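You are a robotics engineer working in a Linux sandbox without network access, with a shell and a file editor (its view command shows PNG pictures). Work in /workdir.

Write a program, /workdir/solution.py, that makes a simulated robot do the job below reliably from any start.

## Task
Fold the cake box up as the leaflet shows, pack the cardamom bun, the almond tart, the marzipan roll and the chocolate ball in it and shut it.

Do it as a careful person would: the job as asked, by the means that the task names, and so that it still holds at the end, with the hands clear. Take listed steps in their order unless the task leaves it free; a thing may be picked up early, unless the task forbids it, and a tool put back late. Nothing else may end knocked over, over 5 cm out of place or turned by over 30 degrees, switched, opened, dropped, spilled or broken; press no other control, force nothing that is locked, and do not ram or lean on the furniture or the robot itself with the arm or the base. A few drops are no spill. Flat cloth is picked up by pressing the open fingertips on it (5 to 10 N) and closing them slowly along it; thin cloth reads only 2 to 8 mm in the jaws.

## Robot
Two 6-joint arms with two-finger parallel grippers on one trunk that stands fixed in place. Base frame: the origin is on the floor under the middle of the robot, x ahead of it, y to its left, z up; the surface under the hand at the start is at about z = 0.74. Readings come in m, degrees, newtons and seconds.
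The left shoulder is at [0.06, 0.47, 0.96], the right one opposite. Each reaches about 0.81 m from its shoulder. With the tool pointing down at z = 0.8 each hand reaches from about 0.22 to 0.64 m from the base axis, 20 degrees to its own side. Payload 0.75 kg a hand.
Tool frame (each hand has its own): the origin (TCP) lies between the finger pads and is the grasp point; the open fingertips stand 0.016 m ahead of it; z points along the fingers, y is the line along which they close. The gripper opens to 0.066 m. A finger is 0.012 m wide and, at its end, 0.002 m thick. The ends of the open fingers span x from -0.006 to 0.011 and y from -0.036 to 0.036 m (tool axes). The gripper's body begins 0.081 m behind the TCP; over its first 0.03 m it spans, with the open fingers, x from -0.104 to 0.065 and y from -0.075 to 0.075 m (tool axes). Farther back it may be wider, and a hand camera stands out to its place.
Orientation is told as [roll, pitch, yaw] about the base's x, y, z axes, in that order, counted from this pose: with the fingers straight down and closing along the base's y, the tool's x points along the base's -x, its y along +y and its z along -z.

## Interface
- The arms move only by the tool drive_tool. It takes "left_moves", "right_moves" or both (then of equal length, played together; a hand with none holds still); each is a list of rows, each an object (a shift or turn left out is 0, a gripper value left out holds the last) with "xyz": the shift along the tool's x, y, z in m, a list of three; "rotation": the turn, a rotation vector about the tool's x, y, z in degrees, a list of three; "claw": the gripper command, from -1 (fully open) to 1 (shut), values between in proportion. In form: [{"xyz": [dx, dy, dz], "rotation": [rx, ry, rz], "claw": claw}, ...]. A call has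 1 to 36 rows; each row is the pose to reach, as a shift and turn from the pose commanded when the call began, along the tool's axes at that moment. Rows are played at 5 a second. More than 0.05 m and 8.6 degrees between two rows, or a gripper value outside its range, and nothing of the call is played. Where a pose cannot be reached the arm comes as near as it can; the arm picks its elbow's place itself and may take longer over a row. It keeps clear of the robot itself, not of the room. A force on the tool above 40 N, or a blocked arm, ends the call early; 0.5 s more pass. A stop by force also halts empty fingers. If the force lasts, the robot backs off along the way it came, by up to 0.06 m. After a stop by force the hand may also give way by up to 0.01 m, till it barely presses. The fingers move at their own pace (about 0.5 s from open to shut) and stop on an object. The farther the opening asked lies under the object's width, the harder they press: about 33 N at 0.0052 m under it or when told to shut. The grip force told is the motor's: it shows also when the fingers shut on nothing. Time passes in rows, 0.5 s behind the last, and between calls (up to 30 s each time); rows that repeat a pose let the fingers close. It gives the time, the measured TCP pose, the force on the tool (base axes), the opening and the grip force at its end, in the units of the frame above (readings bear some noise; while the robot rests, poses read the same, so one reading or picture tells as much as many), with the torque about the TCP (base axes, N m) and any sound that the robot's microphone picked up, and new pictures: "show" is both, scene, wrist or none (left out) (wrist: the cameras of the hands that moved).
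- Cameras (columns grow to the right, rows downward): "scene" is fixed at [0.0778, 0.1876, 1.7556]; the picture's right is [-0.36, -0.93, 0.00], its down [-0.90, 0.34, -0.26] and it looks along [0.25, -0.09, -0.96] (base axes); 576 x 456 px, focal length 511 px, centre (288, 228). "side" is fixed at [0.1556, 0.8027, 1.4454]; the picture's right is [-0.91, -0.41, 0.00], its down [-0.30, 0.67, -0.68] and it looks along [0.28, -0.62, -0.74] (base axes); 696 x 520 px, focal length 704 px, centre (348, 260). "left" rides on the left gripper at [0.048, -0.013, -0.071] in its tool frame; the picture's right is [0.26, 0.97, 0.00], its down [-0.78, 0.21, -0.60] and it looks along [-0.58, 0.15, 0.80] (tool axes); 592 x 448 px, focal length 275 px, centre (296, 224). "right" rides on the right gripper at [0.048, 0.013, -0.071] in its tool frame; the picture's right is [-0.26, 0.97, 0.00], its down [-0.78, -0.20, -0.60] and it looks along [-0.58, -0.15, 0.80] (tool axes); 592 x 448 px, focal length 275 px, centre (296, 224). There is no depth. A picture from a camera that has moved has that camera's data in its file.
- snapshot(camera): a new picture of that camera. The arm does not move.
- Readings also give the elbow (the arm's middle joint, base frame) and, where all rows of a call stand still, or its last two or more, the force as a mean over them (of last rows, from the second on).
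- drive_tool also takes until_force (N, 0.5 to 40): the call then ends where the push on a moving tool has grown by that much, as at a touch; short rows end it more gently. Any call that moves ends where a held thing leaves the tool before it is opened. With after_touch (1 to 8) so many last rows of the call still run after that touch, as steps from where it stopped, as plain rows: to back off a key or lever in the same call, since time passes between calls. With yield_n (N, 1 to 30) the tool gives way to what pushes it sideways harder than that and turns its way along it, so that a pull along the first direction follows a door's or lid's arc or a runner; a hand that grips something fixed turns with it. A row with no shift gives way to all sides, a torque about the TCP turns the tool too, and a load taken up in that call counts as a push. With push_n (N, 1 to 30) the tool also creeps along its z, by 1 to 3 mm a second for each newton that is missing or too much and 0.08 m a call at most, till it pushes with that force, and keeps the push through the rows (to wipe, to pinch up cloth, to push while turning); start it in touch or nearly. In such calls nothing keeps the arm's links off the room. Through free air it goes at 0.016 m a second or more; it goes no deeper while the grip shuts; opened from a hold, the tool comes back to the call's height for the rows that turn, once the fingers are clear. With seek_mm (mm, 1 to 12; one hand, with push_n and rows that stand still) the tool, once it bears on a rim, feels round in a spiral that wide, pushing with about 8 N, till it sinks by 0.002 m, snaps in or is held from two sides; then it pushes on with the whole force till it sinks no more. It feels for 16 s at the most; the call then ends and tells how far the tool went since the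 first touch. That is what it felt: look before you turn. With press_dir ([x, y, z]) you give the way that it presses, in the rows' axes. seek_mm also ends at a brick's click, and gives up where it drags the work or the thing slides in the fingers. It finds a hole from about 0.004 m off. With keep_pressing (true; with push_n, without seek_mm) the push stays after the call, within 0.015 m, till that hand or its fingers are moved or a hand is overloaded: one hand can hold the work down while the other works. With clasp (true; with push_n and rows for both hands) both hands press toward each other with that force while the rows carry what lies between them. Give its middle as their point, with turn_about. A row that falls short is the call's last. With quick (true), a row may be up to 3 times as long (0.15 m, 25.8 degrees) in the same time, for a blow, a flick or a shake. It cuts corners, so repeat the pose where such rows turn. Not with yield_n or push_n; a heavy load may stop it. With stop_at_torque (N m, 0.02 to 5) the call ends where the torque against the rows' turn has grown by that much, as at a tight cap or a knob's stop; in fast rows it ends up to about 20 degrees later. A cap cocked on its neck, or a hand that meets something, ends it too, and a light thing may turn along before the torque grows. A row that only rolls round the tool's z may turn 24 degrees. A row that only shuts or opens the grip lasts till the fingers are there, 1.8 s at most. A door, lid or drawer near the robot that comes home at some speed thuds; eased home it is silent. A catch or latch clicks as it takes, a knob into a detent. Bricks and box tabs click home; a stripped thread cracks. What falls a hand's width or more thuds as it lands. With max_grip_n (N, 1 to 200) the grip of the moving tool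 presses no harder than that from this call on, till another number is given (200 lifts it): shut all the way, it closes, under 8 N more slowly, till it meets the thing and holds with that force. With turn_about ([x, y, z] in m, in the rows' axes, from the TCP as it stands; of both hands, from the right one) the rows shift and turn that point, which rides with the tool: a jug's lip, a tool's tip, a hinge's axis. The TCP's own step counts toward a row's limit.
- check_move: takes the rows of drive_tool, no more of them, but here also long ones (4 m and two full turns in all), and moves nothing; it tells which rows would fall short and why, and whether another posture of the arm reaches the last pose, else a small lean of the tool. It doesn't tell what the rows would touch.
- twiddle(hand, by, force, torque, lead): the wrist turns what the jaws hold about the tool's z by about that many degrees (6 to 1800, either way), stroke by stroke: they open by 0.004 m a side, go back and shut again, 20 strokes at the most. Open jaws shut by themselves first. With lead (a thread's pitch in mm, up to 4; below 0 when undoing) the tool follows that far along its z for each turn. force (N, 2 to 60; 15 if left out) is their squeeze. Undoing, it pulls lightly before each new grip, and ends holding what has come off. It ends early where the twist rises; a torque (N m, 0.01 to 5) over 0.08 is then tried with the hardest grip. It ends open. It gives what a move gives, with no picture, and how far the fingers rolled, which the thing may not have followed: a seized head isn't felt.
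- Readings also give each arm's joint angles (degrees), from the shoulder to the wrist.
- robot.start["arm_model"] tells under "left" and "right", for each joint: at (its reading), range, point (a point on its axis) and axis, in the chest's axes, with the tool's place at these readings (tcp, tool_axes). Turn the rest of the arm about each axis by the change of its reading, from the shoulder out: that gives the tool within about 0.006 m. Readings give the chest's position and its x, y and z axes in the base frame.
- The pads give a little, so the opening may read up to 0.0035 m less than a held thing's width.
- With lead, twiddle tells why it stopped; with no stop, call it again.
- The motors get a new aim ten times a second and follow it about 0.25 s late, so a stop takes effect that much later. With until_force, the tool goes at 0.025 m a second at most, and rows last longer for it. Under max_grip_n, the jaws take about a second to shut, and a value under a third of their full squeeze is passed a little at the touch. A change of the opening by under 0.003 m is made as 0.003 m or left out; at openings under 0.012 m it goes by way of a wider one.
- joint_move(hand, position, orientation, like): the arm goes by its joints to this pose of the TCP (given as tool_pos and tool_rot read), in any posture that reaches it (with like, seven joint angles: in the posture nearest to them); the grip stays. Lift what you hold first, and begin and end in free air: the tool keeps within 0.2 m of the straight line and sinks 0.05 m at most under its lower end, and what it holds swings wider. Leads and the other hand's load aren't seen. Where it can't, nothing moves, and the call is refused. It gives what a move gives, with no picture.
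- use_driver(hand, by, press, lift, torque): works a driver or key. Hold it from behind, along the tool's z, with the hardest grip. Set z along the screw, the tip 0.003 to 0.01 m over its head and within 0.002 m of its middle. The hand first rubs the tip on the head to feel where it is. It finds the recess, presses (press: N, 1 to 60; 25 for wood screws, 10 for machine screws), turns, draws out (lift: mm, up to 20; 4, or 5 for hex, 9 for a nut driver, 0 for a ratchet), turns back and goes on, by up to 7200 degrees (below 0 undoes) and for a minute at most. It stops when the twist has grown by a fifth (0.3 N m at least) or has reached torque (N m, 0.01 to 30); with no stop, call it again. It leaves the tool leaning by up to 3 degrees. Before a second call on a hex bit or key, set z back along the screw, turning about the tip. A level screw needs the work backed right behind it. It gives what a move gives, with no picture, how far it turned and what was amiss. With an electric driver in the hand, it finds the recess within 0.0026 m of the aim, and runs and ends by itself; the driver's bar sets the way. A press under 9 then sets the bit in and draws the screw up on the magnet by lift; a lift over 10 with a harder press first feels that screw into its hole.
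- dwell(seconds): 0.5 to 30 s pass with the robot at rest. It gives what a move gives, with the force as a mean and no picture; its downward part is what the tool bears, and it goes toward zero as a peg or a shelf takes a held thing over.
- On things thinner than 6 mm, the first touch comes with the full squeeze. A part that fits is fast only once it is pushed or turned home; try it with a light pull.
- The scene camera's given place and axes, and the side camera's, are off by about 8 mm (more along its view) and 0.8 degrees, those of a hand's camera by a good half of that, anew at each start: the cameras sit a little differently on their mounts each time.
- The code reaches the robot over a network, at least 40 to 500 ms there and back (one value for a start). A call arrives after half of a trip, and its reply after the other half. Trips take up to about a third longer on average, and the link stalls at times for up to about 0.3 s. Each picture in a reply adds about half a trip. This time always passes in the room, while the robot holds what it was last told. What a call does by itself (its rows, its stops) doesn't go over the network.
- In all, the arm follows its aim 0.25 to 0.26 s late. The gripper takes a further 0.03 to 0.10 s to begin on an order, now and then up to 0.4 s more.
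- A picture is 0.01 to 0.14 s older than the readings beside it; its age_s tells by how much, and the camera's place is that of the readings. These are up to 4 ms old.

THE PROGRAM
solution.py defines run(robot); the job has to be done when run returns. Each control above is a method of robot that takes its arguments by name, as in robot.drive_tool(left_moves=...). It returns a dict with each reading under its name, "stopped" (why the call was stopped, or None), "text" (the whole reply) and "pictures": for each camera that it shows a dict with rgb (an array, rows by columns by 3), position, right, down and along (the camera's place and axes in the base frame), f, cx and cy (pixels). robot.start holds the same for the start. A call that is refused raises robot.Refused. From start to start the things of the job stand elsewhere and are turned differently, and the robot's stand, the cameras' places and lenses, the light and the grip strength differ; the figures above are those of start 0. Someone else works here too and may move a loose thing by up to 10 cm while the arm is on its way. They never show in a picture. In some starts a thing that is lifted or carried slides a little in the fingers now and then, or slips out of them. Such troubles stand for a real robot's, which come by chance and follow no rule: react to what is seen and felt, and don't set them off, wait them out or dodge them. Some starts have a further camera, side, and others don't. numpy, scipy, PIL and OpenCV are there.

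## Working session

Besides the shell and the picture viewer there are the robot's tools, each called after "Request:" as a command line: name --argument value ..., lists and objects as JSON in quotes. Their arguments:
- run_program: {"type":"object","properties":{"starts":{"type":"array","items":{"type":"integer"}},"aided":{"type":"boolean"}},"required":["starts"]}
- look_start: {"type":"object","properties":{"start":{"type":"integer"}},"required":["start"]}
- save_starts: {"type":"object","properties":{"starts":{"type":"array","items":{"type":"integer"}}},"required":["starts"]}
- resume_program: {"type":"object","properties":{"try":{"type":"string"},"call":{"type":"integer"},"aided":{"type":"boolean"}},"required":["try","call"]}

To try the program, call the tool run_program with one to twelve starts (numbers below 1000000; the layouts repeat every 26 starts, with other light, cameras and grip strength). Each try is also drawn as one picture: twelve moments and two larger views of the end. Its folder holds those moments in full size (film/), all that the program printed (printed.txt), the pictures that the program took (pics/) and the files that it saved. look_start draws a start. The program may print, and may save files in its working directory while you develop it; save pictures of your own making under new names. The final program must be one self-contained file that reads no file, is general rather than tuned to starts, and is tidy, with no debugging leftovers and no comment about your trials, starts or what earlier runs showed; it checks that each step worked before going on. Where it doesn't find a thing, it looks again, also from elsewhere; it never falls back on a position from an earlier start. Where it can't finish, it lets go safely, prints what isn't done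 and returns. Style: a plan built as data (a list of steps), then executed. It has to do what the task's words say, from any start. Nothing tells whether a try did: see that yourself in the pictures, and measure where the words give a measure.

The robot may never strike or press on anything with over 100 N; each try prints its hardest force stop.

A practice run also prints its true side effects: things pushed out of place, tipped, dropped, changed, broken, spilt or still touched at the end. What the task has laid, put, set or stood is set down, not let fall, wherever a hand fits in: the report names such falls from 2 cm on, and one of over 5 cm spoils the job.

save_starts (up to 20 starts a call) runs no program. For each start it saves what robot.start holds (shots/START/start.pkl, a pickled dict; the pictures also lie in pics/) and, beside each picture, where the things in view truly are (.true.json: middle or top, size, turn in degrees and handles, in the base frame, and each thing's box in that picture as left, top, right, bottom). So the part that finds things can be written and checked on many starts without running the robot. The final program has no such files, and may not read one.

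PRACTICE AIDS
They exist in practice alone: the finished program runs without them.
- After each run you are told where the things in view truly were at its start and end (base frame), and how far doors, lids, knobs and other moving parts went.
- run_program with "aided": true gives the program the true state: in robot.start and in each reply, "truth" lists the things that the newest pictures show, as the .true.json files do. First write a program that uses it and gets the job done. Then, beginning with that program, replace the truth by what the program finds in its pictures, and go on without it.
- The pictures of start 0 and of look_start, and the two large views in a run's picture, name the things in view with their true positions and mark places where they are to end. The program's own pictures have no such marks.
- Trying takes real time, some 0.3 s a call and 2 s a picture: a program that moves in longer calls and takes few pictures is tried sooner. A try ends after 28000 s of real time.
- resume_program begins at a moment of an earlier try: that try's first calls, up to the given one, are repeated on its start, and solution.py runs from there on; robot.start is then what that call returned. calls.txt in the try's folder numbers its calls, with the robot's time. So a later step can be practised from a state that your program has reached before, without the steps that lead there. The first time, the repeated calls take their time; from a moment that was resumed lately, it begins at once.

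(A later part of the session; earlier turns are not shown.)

```bash
cd /workdir; ls; ls dev fin; wc -l dev/ctl.py dev/prim*.py dev/cal0.py fin/*.py
```

```text
__pycache__
dev
dry2.py
fin
geo.py
lg.sh
lg2.sh
lg3.sh
lgs.sh
mk.sh
mk2.sh
pics
rect.py
runs
shots
solution.py
start0
v
dev:
a1.py
a10.py
a11.py
a12.py
a13.py
a2.py
a3.py
a4.py
a5.py
a6.py
a7.py
a8.py
a9.py
cal0.py
crop.py
ctl.py
dry.py
e1.py
e10.py
e11.py
e12.py
e13.py
e14.py
e15.py
e16.py
e17.py
e18.py
e19.py
e2.py
e20.py
e21.py
e22.py
e23.py
e24.py
e25.py
e26.py
e27.py
e28.py
e29.py
e3.py
e30.py
e31.py
e32.py
e33.py
e34.py
e35.py
e36.py
e37.py
e38.py
e39.py
e4.py
e40.py
e41.py
e42.py
e43.py
e44.py
e45.py
e46.py
e47.py
e48.py
e49.py
e5.py
e6.py
e7.py
e8.py
e9.py
kin.py
lib0.py
mont.py
prim.py
prim2.py
prim3.py
prim4.py
prim5.py
prim6.py
t1.py
t2.py
t3.py
vis0.py

fin:
a_geom.py
b_box.py
t_cakes0.py
t_data.py
t_fit.py
  163 dev/ctl.py
  286 dev/prim.py
  100 dev/prim2.py
   98 dev/prim3.py
   53 dev/prim4.py
   42 dev/prim5.py
   70 dev/prim6.py
   47 dev/cal0.py
  146 fin/a_geom.py
  333 fin/b_box.py
   10 fin/t_cakes0.py
   39 fin/t_data.py
   22 fin/t_fit.py
 1409 total
```

```bash
cd /workdir; cat fin/a_geom.py; cat fin/b_box.py
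```

```text
"""Fold the cake box as the leaflet shows, pack the four cakes in it and shut it.

The job is the list PLAN at the end of this file. Every step acts, looks at the result with the
cameras and tries again if it fell short. World places are in metres; places on the box are in
millimetres in its own frame (origin in the middle of its floor, x to its right side, y to its
lid, z up). Angles are in degrees, except those of the arms' joints.
"""
import copy
from collections import namedtuple

import cv2
import numpy as np
from scipy.ndimage import map_coordinates
from scipy.optimize import least_squares
from scipy.spatial.transform import Rotation

TABLE = 0.74
UP = np.array([0.0, 0.0, 1.0])
DOWNWARD = np.diag([-1.0, 1.0, -1.0])


class Failed(Exception):
    """A step cannot be finished."""


class Unreachable(Failed):
    """A pose is out of the arm's reach; nothing of that move was played."""


# ---------------------------------------------------------------------------------- geometry

def unit(v):
    v = np.asarray(v, float)
    return v / (np.linalg.norm(v, axis=-1, keepdims=True) + 1e-12)


def polar(angle):
    return np.array([np.cos(np.radians(angle)), np.sin(np.radians(angle))])


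def cos(angle):
    return np.cos(np.radians(angle))


def sin(angle):
    return np.sin(np.radians(angle))


def heading(v):
    return np.degrees(np.arctan2(v[1], v[0]))


def ramp(start, end, steps):
    return np.linspace(start, end, steps + 1)[1:]


def turn(vector):
    """The matrix of a rotation vector."""
    return cv2.Rodrigues(np.radians(np.array(vector, float)))[0]


def turn_of(matrix):
    """The rotation vector of a matrix."""
    return Rotation.from_matrix(matrix).as_rotvec(degrees=True)


def about(axis, radians):
    i, j = (axis + 1) % 3, (axis + 2) % 3
    matrix = np.eye(3)
    matrix[i, i] = matrix[j, j] = np.cos(radians)
    matrix[j, i] = np.sin(radians)
    matrix[i, j] = -matrix[j, i]
    return matrix


def leaning(toward, angle, spin):
    """Tool axes: the fingers lean by angle toward one heading and close along the heading spin."""
    return turn([angle * sin(toward), -angle * cos(toward), 0]) @ turn([0, 0, spin - 90]) @ DOWNWARD


# -------------------------------------------------------------------------------- kinematics

SHOULDER = {'left': np.array([0.06, 0.47, 0.96]), 'right': np.array([0.06, -0.47, 0.96])}
JOINT_SIGN = {'left': np.array([-1, 1, 1, -1, 1, -1]), 'right': np.ones(6)}
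UPPER_ARM = np.array([0.05955, 0.0, 0.3])
FOREARM, HAND = 0.3, 0.1998
FLANGE = np.array([[0.0, 0, 1], [0, 1, 0], [-1, 0, 0]])
JOINT_LOW = np.radians([-175, -104, 2, -175, -105, -175])
JOINT_HIGH = np.radians([175, 70, 178, 175, 126, 175])
DEAD_BAND = np.radians([0.17, 1.1, 0.45, 0.25, 0.4, 0.3])
STIFFNESS = np.array([43, 215, 215, 10.4, 37, 10.4])
TIP = np.array([0.0032, 0.0, 0.016])
JAWS = 66


def links(q):
    """Axes of the waist, forearm, wrist and hand, and the elbow and wrist from the shoulder."""
    waist = about(2, q[0])
    forearm = waist @ about(1, q[1] + q[2] - np.pi / 2)
    wrist = forearm @ about(0, q[3])
    elbow = waist @ about(1, q[1]) @ UPPER_ARM
    return waist, forearm, wrist, wrist @ about(1, q[4]), elbow, elbow + FOREARM * forearm[:, 0]


def forward(hand, q):
    *_, last, _, wrist_at = links(q)
    axes = last @ about(0, q[5]) @ FLANGE
    return SHOULDER[hand] + wrist_at + HAND * axes[:, 2], axes


def jacobian(q):
    waist, forearm, wrist, last, elbow_at, wrist_at = links(q)
    axes = np.array([UP, waist[:, 1], waist[:, 1], forearm[:, 0], wrist[:, 1], last[:, 0]])
    points = np.array([np.zeros(3), np.zeros(3), elbow_at, wrist_at, wrist_at, wrist_at])
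    return np.vstack([np.cross(axes, wrist_at + HAND * last[:, 0] - points).T, axes.T])


def inverse(hand, place, axes, near):
    """The joint angles nearest to near that put the TCP there, or None."""
    wrist = place - HAND * axes[:, 2] - SHOULDER[hand]
    span, upper = np.linalg.norm(wrist), np.linalg.norm(UPPER_ARM)
    if span > upper + FOREARM - 1e-4:
        return None
    crank = np.arctan2(UPPER_ARM[0], UPPER_ARM[2])
    q1 = np.arctan2(wrist[1], wrist[0])
    q2 = (np.arctan2(np.hypot(*wrist[:2]), wrist[2]) - crank
          - np.arccos((upper ** 2 + span ** 2 - FOREARM ** 2) / (2 * upper * span)))
    q3 = np.pi + crank - np.arccos((upper ** 2 + FOREARM ** 2 - span ** 2) / (2 * upper * FOREARM))
    m = (about(2, q1) @ about(1, q2 + q3 - np.pi / 2)).T @ axes @ FLANGE.T
    both = [np.array([q1, q2, q3, np.arctan2(s * m[1, 0], -s * m[2, 0]),
                      s * np.arccos(np.clip(m[0, 0], -1, 1)), np.arctan2(s * m[0, 1], s * m[0, 2])])
            for s in (1, -1)]
    return min(both, key=lambda q: np.abs(q - near).sum())


def joint_errors(calibration, q):
    """True minus read joint angles: fixed offsets, and sag under the arm's own weight."""
    waist, forearm, wrist, last, elbow_at, wrist_at = links(q)
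    hand = 0.096 * last[:, 0]
    lower = hand + 0.96 * (wrist_at - elbow_at) + 0.135 * forearm[:, 0]
    loads = ((lower + 2.24 * elbow_at, waist[:, 1]), (lower, waist[:, 1]),
             (hand, forearm[:, 0]), (hand, wrist[:, 1]))
    weight = [9.81 * (moment[0] * axis[1] - moment[1] * axis[0]) for moment, axis in loads]
    return calibration[6:12] + calibration[12:18] * np.array([0, *weight, 0])


# ---------------------------------------------------------------------------------- pictures

class Picture:
    """A picture with its camera's pose, and the maps that the fits read."""

    def __init__(self, camera, data, q=None):
        self.camera, self.q, self.rgb = camera, q, data['rgb']
        self.focal, self.centre = data['f'], np.array([data['cx'], data['cy']]) - 0.5
        self.place = np.array(data['position'], float)
        self.axes = unit([data['right'], data['down'], data['along']]).T
        image = cv2.GaussianBlur(self.rgb.astype('f4'), (0, 0), 0.7)
        bright, blueness = image.max(2), (image[..., 2] + 2) / (image[..., 0] + 2)
        dark = (bright < 0.36 * np.percentile(bright, 97)) & (blueness > 0.68) | (bright < 40)
        square = np.ones((7, 7), 'u1')
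        self.robot = cv2.dilate(cv2.morphologyEx(dark.astype('u1'), cv2.MORPH_OPEN, square), square) > 0
        self.wood = (blueness < 0.62) & ~self.robot
        self.tones = np.dstack([np.maximum(image[..., 2] - 0.35 * image[..., 0], 0), blueness])
        self.tones[self.robot] = np.nan

    def project(self, points, place=None, axes=None):
        """Pixels of world points; those behind the camera fall far outside."""
        seen = (points - (self.place if place is None else place)) @ (self.axes if axes is None else axes)
        depth = seen[..., 2:]
        return np.where(depth > 0.02, self.centre + self.focal * seen[..., :2] / np.maximum(depth, 0.02), -999.0)

    def shows(self, pixels):
        return ((pixels > 3) & (pixels < np.array(self.rgb.shape[1::-1]) - 4)).all(-1)

    def top_view(self, image, grid, height=TABLE):
        """An image of this picture laid out on a level grid of world points."""
        return sample(image, self.project(np.dstack([grid, np.full(grid.shape[:2], height)])))


def sample(image, pixels):
    """The image at a table of pixels, NaN outside it."""
    image, pixels = np.asarray(image, 'f4'), pixels.astype('f4')
    if not pixels.size:
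        return np.zeros(pixels.shape[:2] + image.shape[2:], 'f4')
    return np.concatenate([cv2.remap(image, pixels[i:i + 30000], None, cv2.INTER_LINEAR, borderValue=(np.nan,) * 4)
                           for i in range(0, len(pixels), 30000)])


def across(image, pixels, normals, steps):
    return sample(image, pixels[:, None] + normals[:, None] * steps[:, None])


def card_ends(tones, gap):
    """From 0 to 1, how plainly card gives way to wood or to a cut edge along these profiles."""
    inside, outside = tones[:, :-gap], tones[:, gap:]
    darker = (inside[..., 0] - outside[..., 0]) / (inside[..., 0] + 15) / 0.45
    browner = (inside[..., 1] - outside[..., 1]) / 0.2
    return (0.45 * np.clip(darker, 0, 1) + 0.55 * np.clip(browner, 0, 1)) * (inside[..., 1] > 0.6)


def votes(picture, pixels, normals, offsets, slack, due):
    """Support for outline points moved along their normals by each row of offsets (pixels)."""
    reach = int(min(np.abs(offsets).max(initial=0), 70) + slack) + 1
    ends = card_ends(across(picture.tones, pixels, normals, np.arange(-reach - 2.0, reach + 3)), 4)
    if not ends.size:
        return np.zeros(offsets.shape, 'f4')
    wide = cv2.dilate(np.nan_to_num(ends), np.ones((1, 2 * int(slack) + 1), 'u1'))
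    ends = np.where(np.isnan(ends), 0, cv2.blur(wide, (2 * int(slack / 2 + 0.5) + 1, 1)) - 0.25 * due[:, None])
    columns = np.clip(offsets + (reach + 0.5), 0, 2 * reach).astype('i4')
    return ends.astype('f4').ravel()[columns + np.arange(len(ends), dtype='i4') * ends.shape[1]]


def find_edges(picture, pixels, normals, reach):
    """The nearest edge of card along each normal, whether there is one, and whether the view is clear."""
    steps = np.arange(-reach - 2, reach + 2.01, 0.5)
    tones = across(picture.tones, pixels, normals, steps)
    ends = card_ends(tones, 8)
    slope = np.nan_to_num(tones[:, 3:-5, 0] - tones[:, 5:-3, 0])
    steps, rows = steps[4:-4], np.arange(len(pixels))
    best = (np.nan_to_num(ends) * np.maximum(slope, 0) * np.exp(-0.5 * (steps / reach) ** 2)).argmax(1)
    near = np.clip(best[:, None] + np.arange(-3, 4), 0, len(steps) - 1)
    weights = np.maximum(slope[rows[:, None], near], 0) ** 2
    offset = (weights * steps[near]).sum(1) / (weights.sum(1) + 1e-9)
    return pixels + normals * offset[:, None], ends[rows, best] > 0.25, ~np.isnan(ends).any(1)


def shifted(place, axes, change, pivot):
    """A camera's pose after a small shift (m) and turn (rad) about a pivot; takes many at once."""
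    turns = Rotation.from_rotvec(change[..., 3:]).as_matrix()
    return pivot + turns @ (place - pivot) + change[..., :3], turns @ axes


# ----------------------------------------------------------------------------- the box's model

Panel = namedtuple('Panel', 'name parent pivot axis outline')


def box_panels():
    """The blank's panels; each hangs on its parent by a crease, and its outline runs anticlockwise."""
    def whole(half):
        return half + [(-x, y) for x, y in half[::-1]]

    ear = [(94.9, 73.3), (143, 73.3), (143, 113.2), (132.9, 133.5), (94.9, 133.5)]
    wing = [(86.3, 136), (96.3, 138), (105, 143.5), (114, 153), (122, 165), (132.4, 185.5), (132.4, 249.1),
            (88, 266.6), (86.3, 266.6)]
    panels = [
        Panel('floor', None, (0, 0), (0, 0), whole([(91.4, -76.5), (91.4, 76.6)])),
        Panel('front wall', 'floor', (0, -76.5), (-1, 0), whole([(93.3, -129.7), (93.3, -82), (91.8, -76.5)])),
        Panel('wall top', 'front wall', (0, -129.7), (-1, 0), whole([(89, -136.4), (89.2, -129.7)])),
        Panel('inner wall', 'wall top', (0, -136.4), (-1, 0),
              whole([(32.5, -188), (35, -191), (67.3, -191), (69.8, -188), (86.2, -188), (89, -136.4)])),
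        Panel('back wall', 'floor', (0, 76.6), (1, 0), whole([(91.8, 76.6), (91.8, 130)])),
        Panel('lid', 'back wall', (0, 130), (1, 0), whole([(86.3, 130), (86.3, 273)])),
        Panel('flap', 'lid', (0, 273), (1, 0), whole([(82.5, 273), (70.8, 318.3)]))]
    for side, sx in (('right', 1), ('left', -1)):
        def mirrored(outline, sy=1):
            return [(sx * x, sy * y) for x, y in outline][::sx * sy]
        panels += [
            Panel(side + ' side', 'floor', (sx * 91.4, 0), (0, -sx),
                  mirrored([(91.4, -73.3), (144.9, -73.3), (144.9, 73.3), (91.4, 73.3)])),
            Panel(side + ' front ear', side + ' side', (0, -73.3), (-1, 0), mirrored(ear, -1)),
            Panel(side + ' back ear', side + ' side', (0, 73.3), (1, 0), mirrored(ear)),
            Panel(side + ' wing', 'lid', (sx * 86.3, 0), (0, -sx), mirrored(wing))]
    return panels


PANELS = box_panels()
INDEX = {panel.name: i for i, panel in enumerate(PANELS)}
BOUNDS = np.array([[np.min(p.outline, 0), np.max(p.outline, 0)] for p in PANELS]) / 1000
MIDDLE, HALF_THICK = 0.0014, 0.0012

# A state of the box is x, y (mm), yaw and these angles. The inner wall's is shared by the two
# creases beside the wall top.
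CREASES = [panel.name for panel in PANELS if panel.name not in ('floor', 'wall top')]
SLOT = {name: 3 + i for i, name in enumerate(CREASES)}


def outline_points(spacing=7):
    """Points on both faces along all edges: panel, place, tangent, face, the panel across a crease or -1."""
    loops = [(i, panel.outline) for i, panel in enumerate(PANELS)]
    loops += [(0, [(x, -72.3), (x, -68), (x + 36.5, -68), (x + 36.5, -72.3)]) for x in (32.3, -68.8)]
    found = []
    for i, loop in loops:
        creases = [(INDEX[p.parent] if j == i else j, p) for j, p in enumerate(PANELS)
                   if p.parent and i in (j, INDEX[p.parent])]
        for a, b in zip(np.array(loop, float), np.roll(loop, -1, 0)):
            length, tangent = np.linalg.norm(b - a), unit(b - a)
            other = next((j for j, p in creases
                          if all(abs((end - p.pivot) @ p.axis[::-1]) < 0.1 for end in (a, b))), -1)
            count = int(length / spacing + 0.3)
            for k in range(count):
                place = (a + tangent * (1.5 + (length - 3) * (k + 0.5) / count)) / 1000
                for face in (-1, 1) if other < 0 else (-1,):
                    found.append((i, [*place, MIDDLE + face * HALF_THICK], [*tangent, 0], face, other))
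    return [np.array(column) for column in zip(*found)]


EDGE_PANEL, EDGE_PLACE, EDGE_TANGENT, EDGE_FACE, EDGE_ACROSS = outline_points()


def edges_on(names):
    """Which outline points lie on these panels or on any that hang on them."""
    found = set(names) | ({'wall top'} if 'inner wall' in names else set())
    for panel in PANELS:
        if panel.parent in found:
            found.add(panel.name)
    return np.isin(EDGE_PANEL, [INDEX[name] for name in found])


def panel_poses(states):
    """Axes and origins of all panels, for a stack of states."""
    axes = np.empty((len(states), len(PANELS), 3, 3))
    origins = np.empty((len(states), len(PANELS), 3))
    axes[:, 0] = Rotation.from_rotvec(states[:, 2:3] * UP, degrees=True).as_matrix()
    origins[:, 0, :2], origins[:, 0, 2] = states[:, :2] / 1000, TABLE
    for i, panel in enumerate(PANELS[1:], 1):
        shared = panel.name in ('wall top', 'inner wall')
        angles = states[:, SLOT['inner wall']] / 2 if shared else states[:, SLOT[panel.name]]
        fold = Rotation.from_rotvec(angles[:, None] * [*panel.axis, 0], degrees=True).as_matrix()
        pivot, parent = np.array([*np.divide(panel.pivot, 1000), MIDDLE]), INDEX[panel.parent]
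        axes[:, i] = axes[:, parent] @ fold
        origins[:, i] = origins[:, parent] + np.einsum('kij,kj->ki', axes[:, parent], pivot - fold @ pivot)
    return axes, origins


def edge_places(poses, which=slice(None)):
    axes, origins = (part[:, EDGE_PANEL[which]] for part in poses)
    return origins + np.einsum('knij,nj->kni', axes, EDGE_PLACE[which])


def edge_pixels(picture, places, tangents, place=None, axes=None):
    """Pixels of outline points, and their normals pointing off the card."""
    pixels = picture.project(places, place, axes)
    along = unit(picture.project(places + 0.001 * tangents, place, axes) - pixels)
    return pixels, np.stack([-along[..., 1], along[..., 0]], -1)


Outline = namedtuple('Outline', 'row point places tangents due')


def outline_in(picture, states, which=None):
    """The outline points that the picture would show, for each row of states.

    Those on a face turned to the camera are due to show as an edge; the far border of a cut edge
    shows only against more card.
    """
    which = np.arange(len(EDGE_PANEL)) if which is None else np.flatnonzero(which)
    axes, origins = poses = panel_poses(states)
    eye = np.einsum('kpji,kpj->kpi', axes, picture.place - origins) - MIDDLE * UP
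    panel, other, face = EDGE_PANEL[which], EDGE_ACROSS[which], EDGE_FACE[which]
    facing = eye[:, panel, 2] * face > 0
    cut_shows = ((eye[:, panel] - EDGE_PLACE[which]) * np.cross(EDGE_TANGENT[which], UP)).sum(-1) > 0
    places = edge_places(poses, which)
    row, column = np.nonzero(np.where(other < 0, facing | cut_shows, facing & (eye[:, other, 2] > 0))
                             & picture.shows(picture.project(places)))
    places, clear = places[row, column], np.ones(len(row), bool)
    for i, (low, high) in enumerate(BOUNDS):
        local = np.einsum('ni,nij->nj', places - origins[row, i], axes[row, i]) - MIDDLE * UP
        share = local[:, 2] / (local[:, 2] - eye[row, i, 2] + 1e-12)
        cross = (local + share[:, None] * (eye[row, i] - local))[:, :2]
        clear &= ~((share > 0) & (share < 1) & ((cross > low) & (cross < high)).all(1) & (panel[column] != i))
    row, column, point = row[clear], column[clear], which[column[clear]]
    tangents = np.einsum('nij,nj->ni', axes[row, panel[column]], EDGE_TANGENT[point]) * face[column, None]
    return Outline(row, point, places[clear], tangents, facing[row, column] & (other[column] < 0))


# --------------------------------------------------------------------------- fitting the box

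def search(pictures, state, ranges, shift=0, spin=0, ignore=()):
    """The best state on a grid: angles of some creases within ranges, and shifts and turns of the box."""
    coarse = max(2.5, shift / 5)
    steps = [np.arange(-round(span / step), round(span / step) + 1) * step
             for span, step in ((shift, coarse), (shift, coarse), (spin, coarse / 2))]
    changes = np.stack(np.meshgrid(*steps), -1).reshape(-1, 3).astype('f4')
    step = {'back wall': 1.5, 'lid': 1.5, 'front wall': 2.0}
    grid = np.meshgrid(*[np.arange(low, high + 0.1, step.get(name, 3.0)) for name, (low, high) in ranges.items()])
    states = np.tile(state, (grid[0].size if ranges else 1, 1))
    for name, angles in zip(ranges, grid):
        states[:, SLOT[name]] = angles.ravel()
    moving, known = edges_on(ranges), ~edges_on(ignore)
    seen = outline_in(pictures[0], state[None]).places
    if not len(seen):
        return state
    pivot = np.average(seen, 0, np.linalg.norm(seen - pictures[0].place, axis=1) ** -3)
    score = (-0.02 * np.abs(states - state).sum(1)
             - 2 * ((changes / [shift + 1, shift + 1, spin + 1]) ** 2).sum(1)[:, None])
    for picture in pictures:
        for rows, which in ((states, moving & known), (state[None], ~moving & known)):
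            o = outline_in(picture, rows, which)
            pixels, normals = edge_pixels(picture, o.places, o.tangents)
            nudges = ([0.001, 0, 0], [0, 0.001, 0], np.cross(UP, o.places - pivot) * np.pi / 180)
            slopes = np.array([((picture.project(o.places + d) - pixels) * normals).sum(1) for d in nudges], 'f4')
            slack = 0.0006 * coarse * picture.focal / np.linalg.norm(pivot - picture.place)
            support = votes(picture, pixels, normals, changes @ slopes, slack, o.due)
            weight = np.equal.outer(o.row, np.arange(len(rows))) * np.float32(0.5 if picture.q is None else 1)
            score += support @ weight
    change, row = np.unravel_index(score.argmax(), score.shape)
    best, (dx, dy, dyaw) = states[row], changes[change]
    best[:2] = (pivot * 1000 + turn([0, 0, dyaw]) @ ([*best[:2], 0] - pivot * 1000))[:2] + [dx, dy]
    best[2] += dyaw
    return best


Fit = namedtuple('Fit', 'state doubt match edges')


def refine(pictures, state, spread):
    """Least squares on the edges. The first picture sets the frame; the others may sit a little off."""
    prior, count = state.copy(), len(state)
    slack = [np.repeat([0.0004, 0.002] if i == 0 else [0.0012, 0.003], 3) for i in range(len(pictures))]
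    scale = np.concatenate([spread, *slack])
    x = np.zeros(len(scale))
    for reach in (5, 4, 3, 2, 2):
        normal, gradient = np.eye(len(x)), x.copy()
        state = prior + (x * scale)[:count]
        poses = panel_poses(state + np.vstack([np.zeros(count), np.eye(count) * 0.01]))
        expected, matched = [], []
        for i, picture in enumerate(pictures):
            own = slice(count + 6 * i, count + 6 * i + 6)
            changes = (x * scale)[own] + np.vstack([np.zeros(6), np.eye(6) * 1e-5])
            pivot = picture.place if picture.q is not None else np.array([*prior[:2] / 1000, TABLE])
            eyes, axes = shifted(picture.place, picture.axes, changes, pivot)
            o = outline_in(picture, state[None])
            places = edge_places(poses, o.point)
            pixels, normals = edge_pixels(picture, o.places, o.tangents, eyes[0], axes[0])
            found, ok, clear = find_edges(picture, pixels, normals, reach if picture.q is not None else 2)
            slopes = np.zeros((len(x), len(pixels)))
            slopes[:count] = ((picture.project(places[1:], eyes[0], axes[0]) - pixels) * normals).sum(-1) / 0.01
            slopes[own] = ((picture.project(o.places, eyes[1:, None], axes[1:]) - pixels) * normals).sum(-1) / 1e-5
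            slopes *= scale[:, None]
            error = ((pixels - found) * normals).sum(1)
            weight = ok * clear * np.where(o.due, 1, 0.3) / (1 + (error / (0.35 * reach)) ** 2)
            normal += (slopes * weight) @ slopes.T
            gradient += slopes @ (weight * error)
            expected.append(np.sum(o.due & clear))
            matched.append(o.point[o.due & clear & ok & (np.abs(error) < 1.5)])
        x -= np.linalg.solve(normal, gradient)
    doubt = (np.sqrt(np.diag(np.linalg.inv(normal))) * scale)[:count]
    edges = np.bincount(EDGE_PANEL[np.concatenate(matched)], minlength=len(PANELS))
    return Fit(prior + (x * scale)[:count], doubt, len(matched[0]) / max(expected[0], 25), edges)


def fit_box(pictures, state, free=(), shift=10, spin=5):
    """Fit the box to pictures. free: groups of creases that may have moved, each as {name: range}."""
    names = [name for group in free for name in group]
    if free and len(free[0]) == 1:
        state = search(pictures, state, free[0], shift, spin, [name for name in names if name not in free[0]])
    else:
        state = search(pictures, state, {}, shift, spin, names)
    for group in free:
        state = search(pictures, state, group)
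    spread = np.r_[4, 4, 2, np.where(np.abs(state[3:]) > 2, 1.0, 0.15)]
    spread[[SLOT[name] for name in names]] = 6
    return refine(pictures, state, spread)


def locate_camera(picture, state, pivot, spread):
    """The pose from which the picture shows the flat blank as it does, and the share of edges found."""
    spread, random = np.repeat(spread, 3), np.random.default_rng(0)
    start, change = (picture.place, picture.axes), np.zeros(6)
    picture = copy.copy(picture)
    for width, slack in ((1, 5), (0.5, 4), (0.25, 2.5), (0.1, 1.5), (0, 4), (0, 3), (0, 2)):
        eyes, axes = shifted(*start, change + np.vstack([np.zeros(6), np.diag(spread) / 100]), pivot)
        picture.place, picture.axes = eyes[0], axes[0]
        o = outline_in(picture, state[None], EDGE_FACE > 0)
        pixels, normals = edge_pixels(picture, o.places, o.tangents)
        slopes = ((picture.project(o.places, eyes[1:, None], axes[1:]) - pixels) * normals).sum(-1) * 100
        if width:
            tries = np.vstack([np.zeros(6), random.normal(size=(4000, 6)) * width])
            score = votes(picture, pixels, normals, (tries @ slopes).astype('f4'), slack, o.due).sum(1)
            change += spread * tries[np.argmax(score - ((tries + change / spread) ** 2).sum(1))]
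        else:
            found, ok, clear = find_edges(picture, pixels, normals, slack)
            error = ((pixels - found) * normals).sum(1)
            weighed = slopes * ok * clear / (1 + (error / (0.35 * slack)) ** 2)
            change -= spread * np.linalg.solve(np.eye(6) + weighed @ slopes.T, change / spread + weighed @ error)
    return *shifted(*start, change, pivot), np.sum(ok & clear & (np.abs(error) < 1.2)) / max(clear.sum(), 40)
```

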